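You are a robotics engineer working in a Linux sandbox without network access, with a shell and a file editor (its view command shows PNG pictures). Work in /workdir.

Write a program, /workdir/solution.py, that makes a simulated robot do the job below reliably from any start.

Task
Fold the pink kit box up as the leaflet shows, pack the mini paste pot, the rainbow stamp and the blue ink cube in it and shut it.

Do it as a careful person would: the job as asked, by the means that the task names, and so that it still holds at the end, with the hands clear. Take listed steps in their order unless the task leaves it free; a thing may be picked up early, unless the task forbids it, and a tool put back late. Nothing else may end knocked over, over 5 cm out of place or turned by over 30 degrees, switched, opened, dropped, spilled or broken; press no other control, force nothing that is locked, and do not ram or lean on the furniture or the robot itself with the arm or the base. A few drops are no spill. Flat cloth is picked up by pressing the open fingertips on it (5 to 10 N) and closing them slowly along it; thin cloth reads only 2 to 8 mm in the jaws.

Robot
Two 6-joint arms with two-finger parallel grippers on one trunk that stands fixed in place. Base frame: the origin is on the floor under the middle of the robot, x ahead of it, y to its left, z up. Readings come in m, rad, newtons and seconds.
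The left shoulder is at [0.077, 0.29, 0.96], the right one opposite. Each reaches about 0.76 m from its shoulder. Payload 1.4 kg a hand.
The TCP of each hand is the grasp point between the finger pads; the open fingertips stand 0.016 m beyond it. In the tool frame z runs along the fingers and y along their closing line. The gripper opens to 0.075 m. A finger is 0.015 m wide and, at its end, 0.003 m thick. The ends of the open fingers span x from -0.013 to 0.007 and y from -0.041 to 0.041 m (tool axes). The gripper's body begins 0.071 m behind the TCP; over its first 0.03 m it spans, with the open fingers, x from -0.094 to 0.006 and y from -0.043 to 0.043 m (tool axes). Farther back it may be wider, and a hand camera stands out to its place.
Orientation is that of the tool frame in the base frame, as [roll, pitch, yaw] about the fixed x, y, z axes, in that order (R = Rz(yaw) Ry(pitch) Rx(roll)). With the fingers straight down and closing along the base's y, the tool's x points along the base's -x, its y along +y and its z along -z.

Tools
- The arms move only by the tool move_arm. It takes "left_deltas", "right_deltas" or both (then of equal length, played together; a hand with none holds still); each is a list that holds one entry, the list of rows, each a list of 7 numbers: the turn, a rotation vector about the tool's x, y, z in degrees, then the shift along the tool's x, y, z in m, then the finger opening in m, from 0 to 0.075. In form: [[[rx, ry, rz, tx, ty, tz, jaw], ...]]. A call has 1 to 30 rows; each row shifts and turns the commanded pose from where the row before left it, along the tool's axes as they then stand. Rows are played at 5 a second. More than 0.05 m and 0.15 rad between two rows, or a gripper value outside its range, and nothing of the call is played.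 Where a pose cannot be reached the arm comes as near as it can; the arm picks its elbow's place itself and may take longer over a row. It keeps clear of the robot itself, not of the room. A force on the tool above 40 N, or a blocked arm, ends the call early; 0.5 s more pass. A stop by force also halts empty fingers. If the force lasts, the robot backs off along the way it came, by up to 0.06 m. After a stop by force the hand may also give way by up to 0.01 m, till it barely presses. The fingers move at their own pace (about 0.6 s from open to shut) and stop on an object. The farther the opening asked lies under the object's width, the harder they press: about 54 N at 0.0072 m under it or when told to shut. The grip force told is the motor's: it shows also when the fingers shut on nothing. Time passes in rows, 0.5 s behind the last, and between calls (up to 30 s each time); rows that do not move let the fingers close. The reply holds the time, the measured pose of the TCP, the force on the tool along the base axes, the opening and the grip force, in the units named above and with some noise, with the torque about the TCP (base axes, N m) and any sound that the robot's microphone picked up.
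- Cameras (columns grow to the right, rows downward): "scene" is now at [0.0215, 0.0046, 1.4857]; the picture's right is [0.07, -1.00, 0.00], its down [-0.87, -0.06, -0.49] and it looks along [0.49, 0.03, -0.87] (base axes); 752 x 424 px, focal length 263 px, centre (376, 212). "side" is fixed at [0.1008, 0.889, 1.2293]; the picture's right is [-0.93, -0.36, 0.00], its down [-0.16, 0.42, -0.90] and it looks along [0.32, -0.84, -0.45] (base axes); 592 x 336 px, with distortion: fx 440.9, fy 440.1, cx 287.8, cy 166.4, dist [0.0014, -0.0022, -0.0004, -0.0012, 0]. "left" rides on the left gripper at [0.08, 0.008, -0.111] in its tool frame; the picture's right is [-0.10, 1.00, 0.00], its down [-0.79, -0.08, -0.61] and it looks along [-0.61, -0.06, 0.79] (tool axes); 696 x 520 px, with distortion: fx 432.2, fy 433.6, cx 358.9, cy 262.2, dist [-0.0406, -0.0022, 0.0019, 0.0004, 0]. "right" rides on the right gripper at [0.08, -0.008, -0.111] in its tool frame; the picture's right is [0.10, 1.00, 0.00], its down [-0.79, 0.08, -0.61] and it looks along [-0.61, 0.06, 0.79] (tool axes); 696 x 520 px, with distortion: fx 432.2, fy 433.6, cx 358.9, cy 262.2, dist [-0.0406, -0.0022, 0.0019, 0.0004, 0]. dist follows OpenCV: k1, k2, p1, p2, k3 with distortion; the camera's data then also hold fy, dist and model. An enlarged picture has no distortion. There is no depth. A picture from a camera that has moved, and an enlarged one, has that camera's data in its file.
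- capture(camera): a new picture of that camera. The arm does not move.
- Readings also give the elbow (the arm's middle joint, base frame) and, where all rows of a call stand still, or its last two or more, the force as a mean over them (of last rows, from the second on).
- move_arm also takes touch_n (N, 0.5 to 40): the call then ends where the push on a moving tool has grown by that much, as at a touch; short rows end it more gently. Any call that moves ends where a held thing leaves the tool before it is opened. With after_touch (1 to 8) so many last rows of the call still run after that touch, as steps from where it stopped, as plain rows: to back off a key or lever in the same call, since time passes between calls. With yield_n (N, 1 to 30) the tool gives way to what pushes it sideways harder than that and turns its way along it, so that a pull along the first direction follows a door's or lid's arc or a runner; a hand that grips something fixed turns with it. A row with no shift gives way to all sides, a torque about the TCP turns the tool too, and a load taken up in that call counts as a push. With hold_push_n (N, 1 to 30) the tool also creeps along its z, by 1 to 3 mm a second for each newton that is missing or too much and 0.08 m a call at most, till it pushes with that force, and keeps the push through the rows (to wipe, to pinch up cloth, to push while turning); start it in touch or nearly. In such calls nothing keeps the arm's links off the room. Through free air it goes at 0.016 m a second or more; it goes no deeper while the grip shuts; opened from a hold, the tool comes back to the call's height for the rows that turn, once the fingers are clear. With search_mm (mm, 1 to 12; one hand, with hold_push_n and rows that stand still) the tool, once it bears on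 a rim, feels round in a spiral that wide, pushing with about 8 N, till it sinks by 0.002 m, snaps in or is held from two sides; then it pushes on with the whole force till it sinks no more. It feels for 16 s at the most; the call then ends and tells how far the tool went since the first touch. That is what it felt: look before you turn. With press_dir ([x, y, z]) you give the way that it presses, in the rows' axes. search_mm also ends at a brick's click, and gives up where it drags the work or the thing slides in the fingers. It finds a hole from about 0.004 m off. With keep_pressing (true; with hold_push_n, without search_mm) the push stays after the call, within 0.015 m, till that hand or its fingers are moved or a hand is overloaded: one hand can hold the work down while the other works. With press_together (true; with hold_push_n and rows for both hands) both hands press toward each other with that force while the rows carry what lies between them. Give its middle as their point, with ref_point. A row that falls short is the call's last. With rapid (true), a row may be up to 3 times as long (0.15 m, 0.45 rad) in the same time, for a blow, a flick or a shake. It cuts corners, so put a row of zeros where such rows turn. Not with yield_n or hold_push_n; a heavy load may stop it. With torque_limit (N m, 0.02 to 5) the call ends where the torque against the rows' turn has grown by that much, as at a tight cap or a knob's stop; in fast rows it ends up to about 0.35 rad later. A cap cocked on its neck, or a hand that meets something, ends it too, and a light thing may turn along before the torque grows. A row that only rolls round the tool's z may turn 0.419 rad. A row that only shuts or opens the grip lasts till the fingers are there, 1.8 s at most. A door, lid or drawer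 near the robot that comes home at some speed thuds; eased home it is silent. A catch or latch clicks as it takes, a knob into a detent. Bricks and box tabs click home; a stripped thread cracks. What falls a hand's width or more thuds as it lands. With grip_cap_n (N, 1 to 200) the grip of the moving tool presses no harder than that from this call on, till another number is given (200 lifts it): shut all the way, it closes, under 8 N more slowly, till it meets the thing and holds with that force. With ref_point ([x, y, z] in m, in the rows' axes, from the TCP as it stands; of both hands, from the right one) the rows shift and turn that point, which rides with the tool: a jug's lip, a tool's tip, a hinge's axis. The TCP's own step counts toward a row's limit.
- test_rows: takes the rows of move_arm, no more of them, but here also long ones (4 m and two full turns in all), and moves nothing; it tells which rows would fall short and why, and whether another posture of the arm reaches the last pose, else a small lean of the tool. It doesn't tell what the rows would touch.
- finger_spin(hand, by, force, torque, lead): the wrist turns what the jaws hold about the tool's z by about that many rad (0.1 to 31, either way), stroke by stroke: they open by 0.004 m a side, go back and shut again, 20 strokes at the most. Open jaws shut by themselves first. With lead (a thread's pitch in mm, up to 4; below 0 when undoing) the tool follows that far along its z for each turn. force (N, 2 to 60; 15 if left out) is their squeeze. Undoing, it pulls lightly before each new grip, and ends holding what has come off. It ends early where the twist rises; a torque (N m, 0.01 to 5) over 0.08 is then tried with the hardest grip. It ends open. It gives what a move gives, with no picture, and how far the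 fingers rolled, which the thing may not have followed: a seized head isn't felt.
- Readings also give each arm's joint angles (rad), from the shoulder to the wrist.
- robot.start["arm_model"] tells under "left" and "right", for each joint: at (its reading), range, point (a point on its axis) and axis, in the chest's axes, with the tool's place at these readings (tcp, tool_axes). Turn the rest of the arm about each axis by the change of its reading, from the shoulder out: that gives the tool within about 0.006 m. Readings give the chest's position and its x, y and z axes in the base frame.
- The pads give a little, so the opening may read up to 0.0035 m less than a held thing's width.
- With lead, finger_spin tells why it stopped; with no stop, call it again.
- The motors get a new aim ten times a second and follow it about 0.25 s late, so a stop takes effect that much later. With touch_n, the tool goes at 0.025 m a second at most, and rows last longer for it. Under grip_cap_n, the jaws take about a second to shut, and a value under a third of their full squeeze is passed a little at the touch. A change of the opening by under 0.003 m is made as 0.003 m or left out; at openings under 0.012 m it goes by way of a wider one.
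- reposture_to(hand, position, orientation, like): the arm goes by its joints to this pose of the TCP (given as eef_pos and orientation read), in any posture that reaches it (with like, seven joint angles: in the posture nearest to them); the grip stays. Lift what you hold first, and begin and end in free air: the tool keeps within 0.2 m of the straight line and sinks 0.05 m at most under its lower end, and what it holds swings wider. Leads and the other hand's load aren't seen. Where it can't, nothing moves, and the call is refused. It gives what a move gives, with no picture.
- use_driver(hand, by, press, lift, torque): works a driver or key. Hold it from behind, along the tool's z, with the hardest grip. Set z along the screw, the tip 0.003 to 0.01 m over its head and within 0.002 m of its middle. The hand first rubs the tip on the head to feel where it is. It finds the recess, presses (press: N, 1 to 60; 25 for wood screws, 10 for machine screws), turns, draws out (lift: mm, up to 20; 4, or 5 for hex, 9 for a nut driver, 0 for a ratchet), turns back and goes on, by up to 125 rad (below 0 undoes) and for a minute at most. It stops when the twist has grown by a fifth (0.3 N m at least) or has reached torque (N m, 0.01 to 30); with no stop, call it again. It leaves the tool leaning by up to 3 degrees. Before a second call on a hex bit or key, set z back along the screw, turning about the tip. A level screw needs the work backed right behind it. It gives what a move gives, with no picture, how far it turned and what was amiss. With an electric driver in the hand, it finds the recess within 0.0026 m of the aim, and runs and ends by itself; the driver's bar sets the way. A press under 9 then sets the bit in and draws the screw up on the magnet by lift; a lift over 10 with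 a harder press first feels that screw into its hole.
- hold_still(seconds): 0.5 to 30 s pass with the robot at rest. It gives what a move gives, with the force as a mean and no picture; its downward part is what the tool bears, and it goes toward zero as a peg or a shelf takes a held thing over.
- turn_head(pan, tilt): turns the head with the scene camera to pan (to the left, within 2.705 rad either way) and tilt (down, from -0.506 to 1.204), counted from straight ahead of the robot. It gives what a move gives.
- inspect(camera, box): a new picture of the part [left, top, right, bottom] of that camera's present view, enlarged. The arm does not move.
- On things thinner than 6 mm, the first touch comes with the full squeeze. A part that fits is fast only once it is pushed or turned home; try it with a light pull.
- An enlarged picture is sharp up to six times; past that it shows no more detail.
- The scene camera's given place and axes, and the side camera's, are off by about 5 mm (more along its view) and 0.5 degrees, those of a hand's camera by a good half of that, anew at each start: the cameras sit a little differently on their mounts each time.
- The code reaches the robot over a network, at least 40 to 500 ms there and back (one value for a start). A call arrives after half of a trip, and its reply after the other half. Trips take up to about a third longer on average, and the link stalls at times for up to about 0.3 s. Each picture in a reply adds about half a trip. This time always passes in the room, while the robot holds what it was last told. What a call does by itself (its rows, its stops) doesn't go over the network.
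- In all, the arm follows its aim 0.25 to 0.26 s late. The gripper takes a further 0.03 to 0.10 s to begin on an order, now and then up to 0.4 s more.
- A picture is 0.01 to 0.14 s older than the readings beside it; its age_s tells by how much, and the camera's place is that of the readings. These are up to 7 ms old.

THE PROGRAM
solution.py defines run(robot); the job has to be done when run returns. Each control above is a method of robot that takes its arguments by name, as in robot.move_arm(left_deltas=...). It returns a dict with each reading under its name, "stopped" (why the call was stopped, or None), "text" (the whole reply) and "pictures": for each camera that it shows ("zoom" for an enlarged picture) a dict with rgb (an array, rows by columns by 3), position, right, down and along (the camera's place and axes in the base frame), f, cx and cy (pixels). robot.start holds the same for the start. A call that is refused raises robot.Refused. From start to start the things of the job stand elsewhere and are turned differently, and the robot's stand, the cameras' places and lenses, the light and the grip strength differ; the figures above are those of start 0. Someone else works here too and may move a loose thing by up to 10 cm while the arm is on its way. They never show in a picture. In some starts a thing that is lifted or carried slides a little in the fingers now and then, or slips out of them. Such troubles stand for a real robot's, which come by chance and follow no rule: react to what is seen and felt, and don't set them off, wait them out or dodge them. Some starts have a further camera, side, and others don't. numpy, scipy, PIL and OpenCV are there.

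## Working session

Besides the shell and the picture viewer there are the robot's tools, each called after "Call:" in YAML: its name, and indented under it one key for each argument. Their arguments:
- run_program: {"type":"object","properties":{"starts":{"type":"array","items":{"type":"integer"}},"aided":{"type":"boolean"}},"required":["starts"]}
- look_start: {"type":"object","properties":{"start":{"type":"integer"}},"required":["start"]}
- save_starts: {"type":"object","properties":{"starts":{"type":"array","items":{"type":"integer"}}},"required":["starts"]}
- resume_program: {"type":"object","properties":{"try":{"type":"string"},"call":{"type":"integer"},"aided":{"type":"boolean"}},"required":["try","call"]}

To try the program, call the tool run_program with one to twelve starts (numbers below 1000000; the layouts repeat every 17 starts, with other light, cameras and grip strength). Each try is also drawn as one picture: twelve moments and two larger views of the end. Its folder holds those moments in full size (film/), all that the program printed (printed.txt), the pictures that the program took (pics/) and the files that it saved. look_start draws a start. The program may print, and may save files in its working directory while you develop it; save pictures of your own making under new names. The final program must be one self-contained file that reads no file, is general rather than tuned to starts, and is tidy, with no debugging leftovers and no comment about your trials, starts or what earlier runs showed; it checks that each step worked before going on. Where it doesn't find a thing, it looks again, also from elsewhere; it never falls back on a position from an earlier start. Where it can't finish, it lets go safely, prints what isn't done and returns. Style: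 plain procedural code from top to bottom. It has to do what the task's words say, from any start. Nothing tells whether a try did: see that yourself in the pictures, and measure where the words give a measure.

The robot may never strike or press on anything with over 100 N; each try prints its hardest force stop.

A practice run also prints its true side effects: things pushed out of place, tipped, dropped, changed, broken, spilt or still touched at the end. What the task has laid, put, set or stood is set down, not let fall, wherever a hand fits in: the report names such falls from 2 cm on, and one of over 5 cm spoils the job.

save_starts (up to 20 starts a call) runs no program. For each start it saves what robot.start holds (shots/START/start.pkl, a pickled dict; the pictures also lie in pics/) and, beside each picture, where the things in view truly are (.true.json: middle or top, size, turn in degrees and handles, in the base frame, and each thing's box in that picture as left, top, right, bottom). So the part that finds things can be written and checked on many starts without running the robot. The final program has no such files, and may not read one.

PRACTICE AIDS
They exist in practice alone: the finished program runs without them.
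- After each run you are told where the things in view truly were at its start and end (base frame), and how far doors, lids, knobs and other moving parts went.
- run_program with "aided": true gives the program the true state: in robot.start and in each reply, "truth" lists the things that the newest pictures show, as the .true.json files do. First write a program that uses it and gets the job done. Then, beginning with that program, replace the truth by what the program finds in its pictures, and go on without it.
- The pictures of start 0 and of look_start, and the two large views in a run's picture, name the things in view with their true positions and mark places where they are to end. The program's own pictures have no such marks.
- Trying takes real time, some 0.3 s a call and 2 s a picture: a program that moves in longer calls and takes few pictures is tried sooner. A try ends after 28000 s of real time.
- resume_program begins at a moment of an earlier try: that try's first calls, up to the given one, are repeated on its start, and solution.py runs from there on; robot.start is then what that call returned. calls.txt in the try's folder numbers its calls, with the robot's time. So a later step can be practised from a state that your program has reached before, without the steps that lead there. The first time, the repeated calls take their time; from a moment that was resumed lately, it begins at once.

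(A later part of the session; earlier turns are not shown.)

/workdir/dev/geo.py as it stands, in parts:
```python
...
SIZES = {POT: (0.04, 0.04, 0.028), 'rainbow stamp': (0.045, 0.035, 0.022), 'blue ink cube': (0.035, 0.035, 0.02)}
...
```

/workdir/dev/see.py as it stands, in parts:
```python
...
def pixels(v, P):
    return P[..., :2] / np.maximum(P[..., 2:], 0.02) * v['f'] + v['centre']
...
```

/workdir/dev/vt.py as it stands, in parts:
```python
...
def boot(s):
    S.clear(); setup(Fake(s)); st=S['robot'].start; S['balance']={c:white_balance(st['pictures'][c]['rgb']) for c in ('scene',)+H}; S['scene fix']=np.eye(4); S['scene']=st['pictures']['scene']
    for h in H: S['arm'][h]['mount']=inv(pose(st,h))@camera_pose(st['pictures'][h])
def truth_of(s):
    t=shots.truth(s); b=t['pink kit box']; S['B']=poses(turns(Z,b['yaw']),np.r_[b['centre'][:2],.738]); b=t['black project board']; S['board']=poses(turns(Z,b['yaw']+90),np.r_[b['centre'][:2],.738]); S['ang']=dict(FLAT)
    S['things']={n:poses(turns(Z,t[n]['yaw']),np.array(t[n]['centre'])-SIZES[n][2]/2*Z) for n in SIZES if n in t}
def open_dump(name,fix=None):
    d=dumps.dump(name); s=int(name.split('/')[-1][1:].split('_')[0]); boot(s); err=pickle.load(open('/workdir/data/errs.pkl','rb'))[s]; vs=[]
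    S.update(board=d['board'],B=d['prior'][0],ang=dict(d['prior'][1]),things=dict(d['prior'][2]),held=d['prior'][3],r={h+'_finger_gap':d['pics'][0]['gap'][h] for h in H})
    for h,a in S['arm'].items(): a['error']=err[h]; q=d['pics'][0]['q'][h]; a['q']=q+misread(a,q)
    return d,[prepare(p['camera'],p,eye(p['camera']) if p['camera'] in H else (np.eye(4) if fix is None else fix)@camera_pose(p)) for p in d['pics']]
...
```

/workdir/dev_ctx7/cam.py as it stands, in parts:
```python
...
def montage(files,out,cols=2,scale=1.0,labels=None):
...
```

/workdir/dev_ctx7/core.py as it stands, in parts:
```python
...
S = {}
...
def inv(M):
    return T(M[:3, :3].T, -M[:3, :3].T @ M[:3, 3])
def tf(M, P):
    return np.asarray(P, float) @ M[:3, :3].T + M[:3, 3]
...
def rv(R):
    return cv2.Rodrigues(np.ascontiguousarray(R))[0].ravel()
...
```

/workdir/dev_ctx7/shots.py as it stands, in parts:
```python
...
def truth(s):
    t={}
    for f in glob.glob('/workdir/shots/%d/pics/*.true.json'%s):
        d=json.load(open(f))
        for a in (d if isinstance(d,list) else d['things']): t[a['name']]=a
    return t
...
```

```bash
cd /workdir; cat dev/dbg.py dev/fresh.txt dev/all.txt dev/cal0.py; cat off.sh v.sh; cat dev/dumps.py dev/shots.py dev/cam.py
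```

```text
import sys; sys.path.insert(0, "/workdir/dev")
def note(*a):
    if S.get('verbose', 1): print(*[round(float(x), 3) if isinstance(x, (float, np.floating)) else x for x in a])
def from_truth(t):
    t = {a['name'].replace('pink kit box ', '').replace('lid flap', 'flap'): a for a in t}
    for n in PANELS:
        if n in t and 'now' in t[n]: S['ang'][n] = t[n]['now']
    if 'pink kit box' in t:
        b = t['pink kit box']; B0 = T(rot(Z, b['yaw']), [*b['centre'][:2], b['centre'][2] - 0.001]); flat = b['tilt'] == 0 and b['centre'][2] < 0.7395
        if flat: B0[2, 3] = 0.738
        ns = [n for n in PANELS if n in t and 'pivot' in t[n]]; mk = lambda x: B0 @ T(Rv(x[:3] * [1 - flat, 1 - flat, 1]), x[3:] * [1, 1, 1 - flat])
        def res(x):
            F = frames(mk(x), S['ang']); out = list(tf(mk(x), [0, 0, CARD / 2]) - b['centre'])
            for n in ns:
                d = tf(inv(F[PANELS[n][0]]), t[n]['pivot']) - np.r_[PANELS[n][1], CARD / 2]; c = np.cross(np.r_[PANELS[n][2], 0], Z)
                out += list(d - c * (d @ c) * ('ear' in n or 'wing' in n))
            return np.r_[out, x * 1e-3]
        S['B'] = mk(least_squares(res, np.zeros(6)).x)
    if 'black project board' in t:
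        b = t['black project board']; S['board'] = T(rot(Z, b['yaw'] + 90), [*b['centre'][:2], 0.738])
    for n in ('mini paste pot', 'rainbow stamp', 'blue ink cube'):
        if n in t: S['things'][n] = T(rot(Z, t[n]['yaw']), np.array(t[n]['centre']) - SIZES[n][2] / 2 * Z)
def close_up(P):
    p = S['scene']; uv = pix(p, tf(inv(campose(p)), P)); h, w = p['rgb'].shape[:2]; lo, hi = uv.min(0) - 12, uv.max(0) + 12
    half = max((hi - lo)[0] / w, (hi - lo)[1] / h, 1 / 6) / 2 * np.array([w, h]); half = np.minimum(half, [w / 2, h / 2]); c = np.clip((lo + hi) / 2, half, [w, h] - half); S['calls'] += 1
    r = S['robot'].inspect(camera='scene', box=[int(v) for v in (*(c - half), *(c + half))]); z = dict(r['pictures']['zoom']); z['camera'] = 'scene'; z['truth'] = r.get('truth')
    z['q'] = {h: S['arm'][h]['q'].copy() for h in H}; z['gap'] = {h: S['r'][h + '_finger_gap'] for h in H}
    return z
def look(*hands):
    if S.get('fake'): return
    prior = (S['B'], dict(S['ang']), dict(S['things']), dict(S['held'])); pics = [close_up(cloud()[:-1])] + [snap(h) for h in hands]
    from_truth(sum([p['truth'] or [] for p in pics], []))
    if S.get('dump'):
        import traceback
        for p in pics: p['png'] = cv2.imencode('.png', p.pop('rgb'))[1]
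        pickle.dump(dict(pics=pics, prior=prior, post=(S['B'], dict(S['ang']), dict(S['things'])), arm=S['arm'], board=S['board'], who=[t.name for t in traceback.extract_stack()][-5:-1]), open('/workdir/data/%s_%04d.pkl' % (S['dump'], S['calls']), 'wb'))
def mark(what):
    if S.get('fake') or S.get('marked') == S['calls']: return
    S['marked'] = S['calls']; print('OK', what, S['calls'], ' '.join('%s=%.0f' % (''.join(w[0] for w in n.split()), a) for n, a in S['ang'].items() if abs(a) > 2), '%.0fs' % (time.time() - S.get('t0', 0)))
    pickle.dump(({k: v for k, v in S.items() if k not in ('robot', 'log')}, S['robot'].start if 'start' not in S else S['start'], {}), open('/workdir/state/%s_%d.pkl' % (S.get('dump'), S['calls']), 'wb'))
def which(robot):
    import shots
    p = np.array([a for a in robot.start['truth'] if a['name'] == 'pink kit box'][0]['centre'])
    return int(np.argmin([np.linalg.norm(p - shots.truth(s)['pink kit box']['centre']) for s in range(17)]))
def rep(h, tag='', at=TIP):
    if not S.get('fake') and tag in S.get('reps', [tag]): print(tag, *(miss(h) * 1e3).round(0).astype(int), 'F', *force(h).round(0).astype(int), 'g%.0f' % (1e3 * S['r'][h + '_finger_gap']), ' '.join(w for w in angles().split() if w.split('=')[0] in S.get('show', '').split() or not S.get('show')))
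def begin(s):
    import sys; sys.path.insert(0, '/workdir/dev'); import shots
    S.update(ang={n: 0.0 for n in PANELS}, things={}, held={}, spring=20, s=s); from_truth(shots.truth(s).values())
class Fake:
    def __init__(self, s):
        import shots; self.start = shots.start(s)
def fake(s):
    global send, settle
    def send(cmds, **kw):
        for h, c in cmds.items():
            a = S['arm'][h]; a['cmd'], a['jaw'] = c[-1]; a['q'] = a['aim']; S['r'][h + '_finger_gap'] = a['jaw']
        S['rows'] = S.get('rows', 0) + len(c)
    def settle(*a, **k): pass
    S.clear(); setup(Fake(s)); begin(s); S['fake'] = 1
def save_(tag):
    if not S.get('fake'): save('a%d%s' % (S['s'], tag))
def guard(f, *a):
    import traceback
    try: f(*a)
    except Trouble as e:
        print('TROUBLE', e, [t.name for t in traceback.extract_tb(e.__traceback__)][1:]); save('trouble')
def offline(name):
    fake(0); load(S['robot'], name); S['fake'] = 1
def survey(h='left'):
    rest(other(h)); view(h, tf(S['B'], [0, 0.05, 0]))
    if not S.get('fake'): from_truth(snap('scene')['truth'] + snap(h)['truth']); print(angles(h))
def why(h, G, jaw, cost, near, n=4):
    q, room, c = quick_ik(h, G); print('reach', (room.min(1) > 0.07).sum(), 'of', len(G), 'per pose', (room > 0.07).sum(0)); cost = cost + 0 * room[:, 0]
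    ok = np.flatnonzero(room.min(1) > 0.07)
    if not len(ok): i = room.min(1).argmax(); print(np.degrees(q[i]).round(), room[i]); return
    for i in ok[np.argsort(cost[ok])][:n]:
        b = arm_balls(G[i], c[i], jaw); sets = near if isinstance(near, list) else [near] * G.shape[1]
        print(i, 'room', room[i].min().round(2), 'fixed', (room_gap(h, q[i], G[i], b) * 1e3).round(), 'near', [round(1e3 * float(hand_gap(g, j, P))) for g, j, P in zip(G[i], np.broadcast_to(jaw, len(sets)), sets)])
def spy():
    global with_pin
    old = with_pin
    def with_pin(hands, G, jaw, cost, near, *a):
        r = old(hands, G, jaw, cost, near, *a)
        if r[0] == np.inf:
            for h in hands: why(h, G, jaw, cost, near)
        return r
def spy2():
    global choose
    old = choose
    def choose(what, h, G, jaw, cost=0, near=None, need=0.004, rival=None):
        try: i = old(what, h, G, jaw, cost, near, need, rival); print('  dir', G[i, -1, :3, 2].round(2), 'x', G[i, -1, :3, 0].round(2)); return i
        except Trouble:
            q, room, c = quick_ik(h, G); ok = np.flatnonzero(room.min(1) > .07); res = []; print('reach', len(ok), 'of', len(G), (room > .07).sum(0))
            if near is None: near = cloud()
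            if rival is None: rival = swept(other(h), aim(other(h)), S['arm'][other(h)]['jaw'])
            for i in ok[:400]:
                b = arm_balls(G[i], c[i], jaw); g, ap = gaps(G[i], b, jaw, near, rival).min(0); fx = room_gap(h, q[i], G[i], b).min()
                res.append((round(min(g, ap - .02, fx) * 1e3), 'gap', round(g * 1e3), 'apart', round(ap * 1e3), 'fixed', round(1e3 * fx), G[i, -1, :3, 2].round(2).tolist(), G[i, -1, :3, 0].round(2).tolist(), G[i, -1, :3, 3].round(2).tolist()))
            [print(*r) for r in sorted(res)[::-1][:4]]; raise
def run(robot):
    setup(robot); s = which(robot); sys.stdout = open('/workdir/data/log_%d.txt' % s, 'w', buffering=1); begin(s); S.update(calls=0, dump='d%d' % s, t0=time.time(), scene=dict(robot.start['pictures']['scene']), tries=2)
    try:
        calibrate(S['B']); rest('left'); rest('right'); look(*H); mark('calibrated'); guard(do_job)
    except Exception:
        import traceback; traceback.print_exc(file=sys.stdout)
def mark(w): print('+',end='')
def angles(*a): return ''
for s in eval(sys.argv[1]):
    fake(s); S['verbose']=len(sys.argv)>2; t=time.time(); print('--',s,end=' '); S['tries']=2
    try: rest('left'); rest('right'); do_job()
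    except Trouble as e: print('TROUBLE',e)
    print('%.0fs'%(time.time()-t), S['rows'])
def hand_ok(G, B):
    pts = tf(G, [[0, .04, .016], [0, -.04, .016], [.1, 0, -.12], [-.1, .06, -.06], [-.1, -.06, -.06], [-0.044, 0, -0.2], [-0.12, 0, -0.2]])
    return pts[:, 2].min() > 0.80 and tf(inv(B), pts)[:, 0].max() < 0.2 and not ((pts[:, 0] < 0.17) & (pts[:, 2] < 0.97)).any()
def calibrate(B):
    park = {'left': T(DOWN, [0.2, 0.5, 0.98]), 'right': T(DOWN, [0.22, -0.36, 0.98])}
    swing(**park); obs = []; rng = np.random.default_rng(0)
    for h in H:
        a = S['arm'][h]; C = []
        while len(C) < 60:
            R = rot([*rng.normal(size=2), 0], rng.uniform(0, 50)) @ rot(Z, rng.uniform(-130, 130)) @ DOWN
            d = R @ [-0.45, 0, 0.89]
            if d[2] > -0.75: continue
            G = T(R, tf(B, [rng.uniform(-.04, .04), rng.uniform(-.08, .06), 0]) - d * rng.uniform(0.24, 0.32) - R @ [0.08, 0, -0.111])
            if not hand_ok(G, B): continue
            q, m = solve(h, G)
            if m > 0.08: C.append(q)
        pick = [min(C, key=lambda q: np.linalg.norm(q - np.mean(C, 0)))]
        while len(pick) < 8: pick.append(max(C, key=lambda q: min(np.linalg.norm((q - p) * [2, 2, 2, 1.5, 1.5, 1]) for p in pick)))
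        pick = pick[:1] + sorted(pick[1:], key=lambda q: q[5])
        for q in pick:
            swing(**{h: q}); p = snap(h)
            m = fingermask(dict(p), pose(S['r'], h), 0.075)
            CB, e, ok, d = fitblank(p, inv(eye(p)) @ B, m)
            if (abs(e) < 0.7).sum() > 80 and (abs(e) < 0.7).mean() > 0.75:
                obs.append((h, p['q'][h], CB, np.linalg.cholesky(np.linalg.inv(d['cov'] * 0.3 ** 2 + np.diag([0.0015] * 3 + [0.0004 / 0.3] * 3) ** 2)).T)); e = fitcal(obs, B, h)
        swing(**{h: park[h]})
        print('cal', len(obs), np.abs(e).mean().round(2), np.degrees(a['x'][[0,1,2,3,4,5,12,13]]).round(1), (a['x'][15:] * 1e3).round(1))
    return B
def fkb(m, Q):
    R = np.broadcast_to(np.eye(3), (len(Q), 3, 3)); p = np.zeros((len(Q), 3))
    for i in range(6):
        a = m['ax'][i]; K = np.array([[0, -a[2], a[1]], [a[2], 0, -a[0]], [-a[1], a[0], 0]]); t = (Q[:, i] - m['at'][i])[:, None, None]
        Ri = np.eye(3) + np.sin(t) * K + (1 - np.cos(t)) * (K @ K); p = p + np.einsum('nij,nj->ni', R, m['pt'][i] - Ri @ m['pt'][i]); R = R @ Ri
    M = np.zeros((len(Q), 4, 4)); M[:, :3, :3] = R; M[:, :3, 3] = p; M[:, 3, 3] = 1
    return M @ m['M']
def fitcal(obs, B, h):
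    a = S['arm'][h]; m = a['nom']; obs = [o for o in obs if o[0] == h]
    Q = np.array([o[1] for o in obs]); BC = np.array([inv(o[2]) for o in obs]); W = np.array([o[3] for o in obs])
    pr = np.array([.012] * 3 + [.025] * 3 + [.009] * 3 + [.002] * 3 + [.007, .012, 1e-4, .007, .007, .007])
    def base(x): return T(Rv(x[12:15]), m['pt'][0] - Rv(x[12:15]) @ m['pt'][0] + x[15:18])
    def f(z):
        x = z * pr; E = np.linalg.inv(base(x) @ fkb(m, Q + x[:6]) @ nominal_mount(h) @ T(Rv(x[6:9]), x[9:12])) @ B @ BC
        return np.einsum('nij,nj->ni', W, np.c_[(E[:, 2, 1] - E[:, 1, 2]) / 2, (E[:, 0, 2] - E[:, 2, 0]) / 2, (E[:, 1, 0] - E[:, 0, 1]) / 2, E[:, :3, 3] / 0.3]).ravel()
    z = least_squares(lambda z: np.r_[f(z), z], np.zeros(18), loss='soft_l1', f_scale=2, max_nfev=30).x; x = z * pr; G = base(x)
    a.update(at=m['at'] - x[:6], pt=tf(G, m['pt']), ax=m['ax'] @ G[:3, :3].T, M=G @ m['M'], mount=T(Rv(x[6:9]), x[9:12]), x=x, base=G)
    return f(z)
def angles(cam='scene'):
    p = snap(cam); t = p['truth']; b = [a for a in t if a['name'] == 'pink kit box']
    sh = lambda n: ''.join(w[0] if w not in ('lid','flap') else w for w in n.split()[3:])
    return ' '.join('%s=%.0f' % (sh(a['name']), a['now']) for a in sorted(t, key=lambda a: a['name']) if 'now' in a and abs(a['now']) > 0.5) + (' | box %s %s t%s' % (b[0]['centre'], b[0]['yaw'], b[0]['tilt']) if b else '')
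def zoom(cam, P, half):
    p = S['robot'].start['pictures'][cam]; Xc = tf(inv(campose(p)), P); u, v = pix(p, Xc)
    hh = half / Xc[2] * p['f']; h, w = p['rgb'].shape[:2]; hw = hh * w / h; S['calls'] = S.get('calls', 0) + 1
    return S['robot'].inspect(camera=cam, box=[int(max(0, u - hw)), int(max(0, v - hh)), int(min(w, u + hw)), int(min(h, v + hh))])
def save(name, **kw):
    pickle.dump(({k: v for k, v in S.items() if k != 'robot'}, S['robot'].start if 'start' not in S else S['start'], kw), open('/workdir/state/%s.pkl' % name, 'wb')); print('saved', name, 'at call', S['calls'])
def load(robot, name):
    s, st, kw = pickle.load(open('/workdir/state/%s.pkl' % name, 'rb')); S.update(s); S['log'] = []; S['t0'] = time.time(); S['robot'] = robot; S['start'] = st
    robot.start['pictures'] = st['pictures']
    return kw
#!/bin/bash
# off.sh 'statements' [starts] : plan offline with a fake robot
./mk.sh /tmp/t.py <<Q
import sys; sys.path.insert(0,'/workdir/dev')
for s in ${2:-range(17)}:
    fake(s); t=time.time(); print('--',s)
    try:
        rest('left'); rest('right'); $1
    except Trouble as e: print('TROUBLE',e)
    print('%.0fs'%(time.time()-t))
Q
python3 /tmp/t.py 2>&1 | grep -v "${3:-^lean}" | tr '\n' ';' | sed 's/-- /\n/g; s/hold the floor down/pin/g'
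#!/bin/bash
# v.sh run pattern cols scale [last n]
python3 - "$@" <<'P'
import sys,glob,re; sys.path.insert(0,'/workdir/dev')
import cam
a=sys.argv; run=sorted(glob.glob('/workdir/runs/'+a[1]+'*'))[-1]
fs=[f for f in sorted(glob.glob(run+'/pics/*.png')) if re.search(a[2],f.split('/')[-1]) and '/000_' not in f]
if len(a)>5: fs=eval('fs['+a[5]+']')
print(len(fs)); cam.montage(fs,'/tmp/a.png',int(a[3]),float(a[4]))
P
import pickle,cv2,numpy as np,glob
def dump(name):
    d=pickle.load(open(name if '/' in name else '/workdir/data/%s.pkl'%name,'rb'))
    for p in d['pics']: p['rgb']=cv2.imdecode(p.pop('png'),1)
    return d
import json,glob,pickle
def truth(s):
    t={}
    for f in glob.glob('/workdir/shots/%d/pics/*.true.json'%s):
        d=json.load(open(f))
        for a in (d if isinstance(d,list) else d['things']): t[a['name']]=a
    return t
def start(s): return pickle.load(open('/workdir/shots/%d/start.pkl'%s,'rb'))
import numpy as np, cv2, json
def load(png):
    j=json.load(open(png[:-4]+'.json')); j['rgb']=cv2.imread(png)[:,:,::-1].copy()
    for k in ('position','right','down','along'): j[k]=np.array(j[k])
    return j
def project(p,X):
    Xc=(np.asarray(X)-p['position'])@np.array([p['right'],p['down'],p['along']]).T
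    x=Xc[...,0]/Xc[...,2]; y=Xc[...,1]/Xc[...,2]
    if 'dist' in p:
        k1,k2,p1,p2,k3=p['dist']; r2=np.minimum(x*x+y*y,3); g=1+k1*r2+k2*r2**2+k3*r2**3
        x,y=x*g+2*p1*x*y+p2*(r2+2*x*x), y*g+p1*(r2+2*y*y)+2*p2*x*y
    return np.stack([x*p['f']+p['cx'],y*p.get('fy',p['f'])+p['cy']],-1)
def montage(files,out,cols=2,scale=1.0,labels=None):
    ims=[cv2.imread(f) if isinstance(f,str) else f for f in files]
    ims=[cv2.resize(i,None,fx=scale,fy=scale,interpolation=cv2.INTER_AREA) for i in ims]
    h=max(i.shape[0] for i in ims); w=max(i.shape[1] for i in ims)
    W=np.zeros((h*((len(ims)+cols-1)//cols),w*cols,3),np.uint8)
    for k,i in enumerate(ims):
        W[k//cols*h:k//cols*h+i.shape[0],k%cols*w:k%cols*w+i.shape[1]]=i
        t=labels[k] if labels else (files[k].split('/')[-1][:-4] if isinstance(files[k],str) else '')
        cv2.putText(W,t,(k%cols*w+3,k//cols*h+14),0,0.45,(0,0,255),1)
    cv2.imwrite(out,W)
```

```bash
cd /workdir; cat /tmp/t1.py; ls data | head -50; ls data | wc -l
```

```text
exec(open('/workdir/dev/vt.py').read())
def scene_fix(s):
    f=sorted(glob.glob('data/d%d_*.pkl'%s))[0]; d,vs=open_dump('./'+f); v=vs[0]; B=S['B']=d['post'][0]; M=v['M']
    v['M']=B@inv(slide_to_fit([v],B,FLAT,.016))@M; fit_camera(v,.01,.01,(8,4,2,2)); return v['M']@inv(M)
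s=int(sys.argv[1]); fix=scene_fix(s); pick=sys.argv[2:]; ims=[]; T0=time.time()
for f in sorted(glob.glob('data/d%d_*.pkl'%s)):
    if pick and f[-8:-4].lstrip('0') not in pick: continue
    d,vs=open_dump('./'+f,fix); prior=dict(S['ang']); fit_box(vs); B,ang,_=d['post']; D=inv(B)@S['B']
    for A in (ang,S['ang'],prior): A['inner wall']+=A['wall top']
    print(f[-7:-4],''.join(v['camera'][0] for v in vs),'H'*len(S['held']),*(D[:3,3]*1e3).round().astype(int),'r%.1f'%np.degrees(np.linalg.norm(rv(D))),*['%s %.0f>%.0f(%.0f)'%(short(n),prior[n],S['ang'][n],ang[n]) for n in HINGES if abs(S['ang'][n]-ang[n])>3.5 and n!='wall top'])
    S['ang']['inner wall']-=S['ang']['wall top']
    if pick: ims+=[draw(v,S['B'],S['ang']) for v in vs]
if pick: cam.montage(ims,'/tmp/a.png',3,.85,['']*19)
print(time.time()-T0)
cal_1.pkl
cal_10.pkl
cal_6.pkl
calm_1.pkl
calm_10.pkl
calm_6.pkl
d10_0041.pkl
d10_0045.pkl
d10_0068.pkl
d10_0072.pkl
d10_0099.pkl
d10_0102.pkl
d10_0109.pkl
d10_0115.pkl
d10_0144.pkl
d10_0147.pkl
d10_0151.pkl
d1_0043.pkl
d1_0047.pkl
d1_0061.pkl
d1_0065.pkl
d1_0076.pkl
d1_0079.pkl
d1_0098.pkl
d1_0101.pkl
d1_0115.pkl
d5_0042.pkl
d5_0046.pkl
d5_0064.pkl
d5_0068.pkl
d5_0081.pkl
d5_0087.pkl
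d5_0110.pkl
d5_0133.pkl
d5_0136.pkl
d5_0162.pkl
d5_0165.pkl
d5_0184.pkl
d5_0190.pkl
d5_0211.pkl
d5_0215.pkl
d5_0234.pkl
d5_0238.pkl
d5_0260.pkl
d5_0264.pkl
d5_0283.pkl
d5_0287.pkl
d5_0307.pkl
d5_0310.pkl
d5_0329.pkl
111
```

```bash
cd /workdir; python3 - <<'E'
import sys; sys.path.insert(0,'dev')
import cam
cam.montage(['shots/%d/pics/000_scene.png'%s for s in range(17)],'/tmp/a.png',4,.64,[str(s) for s in range(17)])
E
python3 -c "import black" ; python3 -c "import yapf"; python3 -c "import autopep8"; python3 --version; ls shots/0/pics
```

```text
Python 3.13.15
000_left.json
000_left.png
000_left.true.json
000_right.json
000_right.png
000_right.true.json
000_scene.json
000_scene.png
000_scene.true.json
000_side.json
000_side.png
000_side.true.jsonTraceback (most recent call last):
  File "<string>", line 1, in <module>
    import black
ModuleNotFoundError: No module named 'black'
Traceback (most recent call last):
  File "<string>", line 1, in <module>
    import yapf
ModuleNotFoundError: No module named 'yapf'
Traceback (most recent call last):
  File "<string>", line 1, in <module>
    import autopep8
ModuleNotFoundError: No module named 'autopep8'
```

View /tmp/a.png

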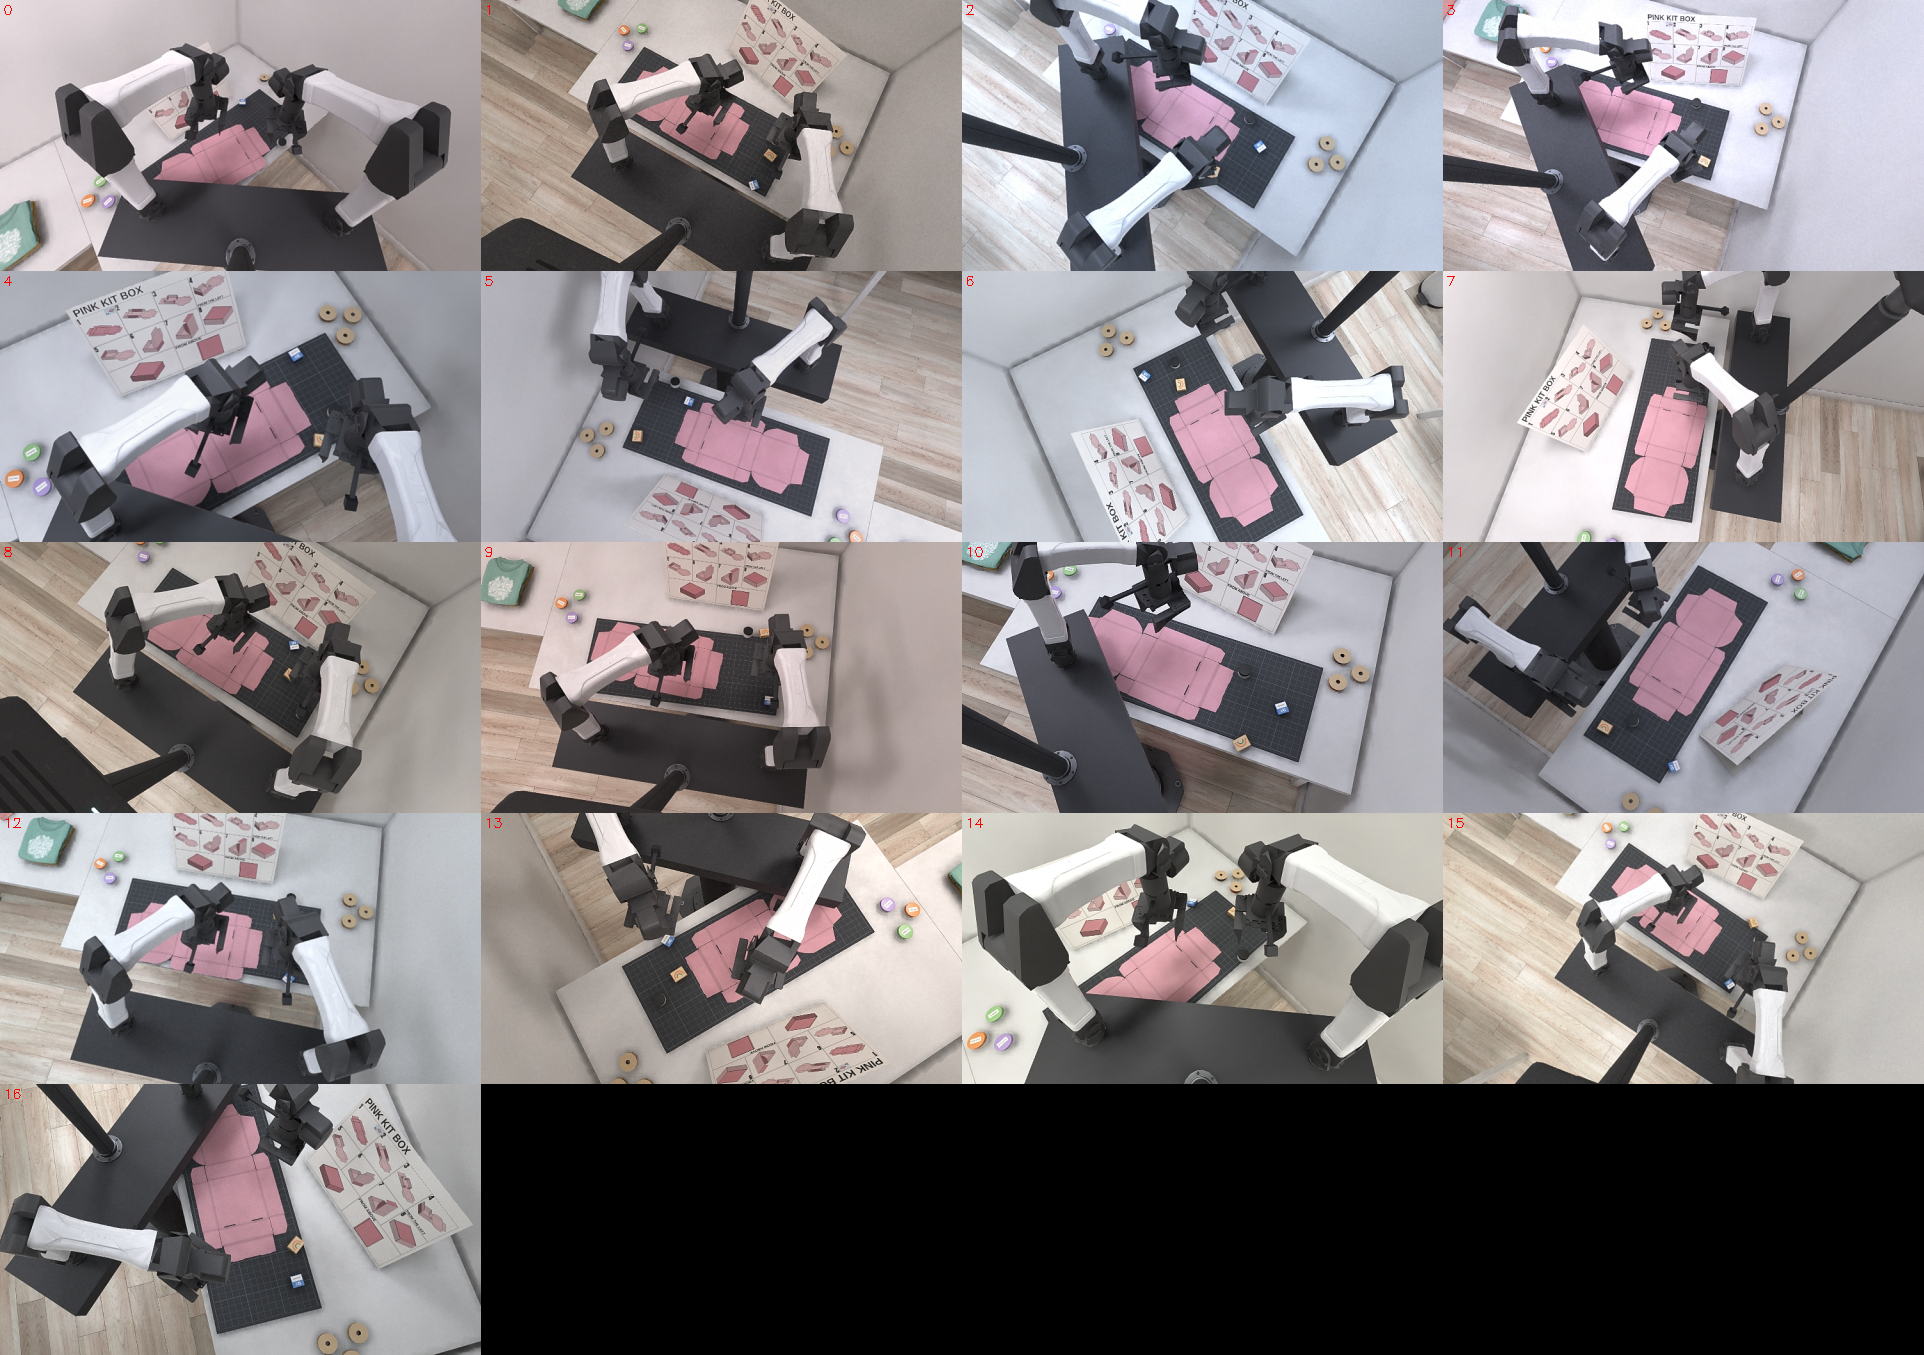

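```bash
cd /workdir; cat > /tmp/t2.py <<'E'
exec(open('/workdir/dev/vt.py').read())
for s in range(17):
    boot(s); truth_of(s); D=inv(S['board'])@S['B']; t=shots.truth(s)
    print(s,S['board'][:2,3].round(3),round(np.degrees(rv(S['board'])[2])),'blank',D[:2,3].round(3),round(np.degrees(rv(D)[2]),1),[(tf(inv(S['board']),M[:3,3])*1e3).round().astype(int).tolist()+[t[n]['tilt']] for n,M in S['things'].items()])
ims={n:[] for n in SIZES}
for f in ['d5_0042','d5_0064','d1_0043','d1_0061','d10_0041','d10_0068','d6_0043','d6_0061','d5_0560','d5_0590']+[x[5:-4] for x in sorted(glob.glob('data/d*_*.pkl'))[::9]]:
    if not glob.glob('data/%s.pkl'%f): continue
    d,vs=open_dump('./data/%s.pkl'%f)
    for v in vs:
        for n,M in d['post'][2].items():
            P=tf(inv(v['M'])@M,[0,0,.012]); uv=pixels(v,P); r=int(.04/P[2]*v['f']); h,w=v['rgb'].shape[:2]
            if P[2]>.05 and r/2<uv[0]<w-r/2 and r/2<uv[1]<h-r/2: ims[n].append(cv2.resize(cv2.getRectSubPix(np.uint8(np.clip(v['rgb'][:,:,::-1],0,255)),(2*r,2*r),tuple(uv)),(120,120)))
cam.montage(sum([(ims[n]+[np.zeros((120,120,3),np.uint8)]*28)[:28] for n in SIZES],[]),'/tmp/a.png',14,1,['']*99)
E
OMP_NUM_THREADS=1 python3 /tmp/t2.py
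```

```text
0 [0.367 0.105] 46 blank [-0.044  0.02 ] -12.0 [[-169, -219, -3, 19], [-147, -321, 0, 0], [141, -244, 0, 0]]
1 [0.373 0.171] -1 blank [-0.006 -0.011] 0.0 [[69, -332, 0, 0], [-2, -338, 0, 0], [-141, -338, 0, 0]]
2 [0.345 0.115] 47 blank [-0.005 -0.011] -0.0 [[125, -213, 0, 0], [-126, -206, 0, 0], [49, -302, 0, 0]]
3 [0.311 0.137] 47 blank [-0.005 -0.011] -0.0 [[143, -251, 0, 0], [-95, -351, 0, 0], [-156, -225, 0, 0]]
4 [0.395 0.077] 45 blank [-0.006 -0.011] 0.0 [[-81, -281, 0, 0], [-137, -202, 0, 0], [130, -272, 0, 0]]
5 [0.437 0.12 ] 0 blank [-0.005 -0.012] 0.0 [[-171, -298, -3, 18], [97, -354, 0, 0], [-110, -209, 0, 0]]
6 [0.479 0.155] 0 blank [-0.006 -0.012] 0.0 [[-3, -338, 0, 0], [18, -248, 0, 0], [127, -344, 0, 0]]
7 [0.385 0.106] 1 blank [-0.021  0.046] -5.0 [[-110, -382, 0, 0], [-45, -310, 0, 0], [-170, -268, -3, 13]]
8 [0.38  0.102] 1 blank [-0.027  0.024] 1.0 [[-75, -367, 0, 0], [28, -256, 0, 0], [136, -205, 0, 0]]
9 [0.37  0.075] 2 blank [0.007 0.039] -5.0 [[169, -252, -3, 19], [175, -323, -4, 13], [-108, -362, 0, 0]]
10 [0.388 0.151] 45 blank [-0.013  0.064] -4.0 [[54, -165, 0, 0], [-168, -224, -1, 16], [-26, -308, 0, 0]]
11 [0.474 0.023] 2 blank [-0.005 -0.012] 0.0 [[-35, -267, 0, 0], [-104, -338, 0, 0], [172, -325, -2, 14]]
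12 [0.471 0.091] 1 blank [-0.058  0.013] -0.0 [[174, -270, -4, 15], [99, -228, 0, 0], [-153, -302, 0, 0]]
13 [0.349 0.202] 44 blank [-0.005 -0.011] 0.0 [[-2, -340, 0, 0], [-42, -246, 0, 0], [-159, -223, 0, 0]]
14 [0.3   0.161] 47 blank [-0.005 -0.012] -0.0 [[-149, -248, 0, 0], [9, -362, 0, 0], [167, -270, -2, 17]]
15 [0.428 0.172] -2 blank [-0.005 -0.011] -0.0 [[111, -372, 0, 0], [165, -307, -2, 16], [-128, -370, 0, 0]]
16 [0.344 0.104] 44 blank [-0.005 -0.011] 0.0 [[-147, -204, 0, 0], [132, -201, 0, 0], [105, -307, 0, 0]]
```

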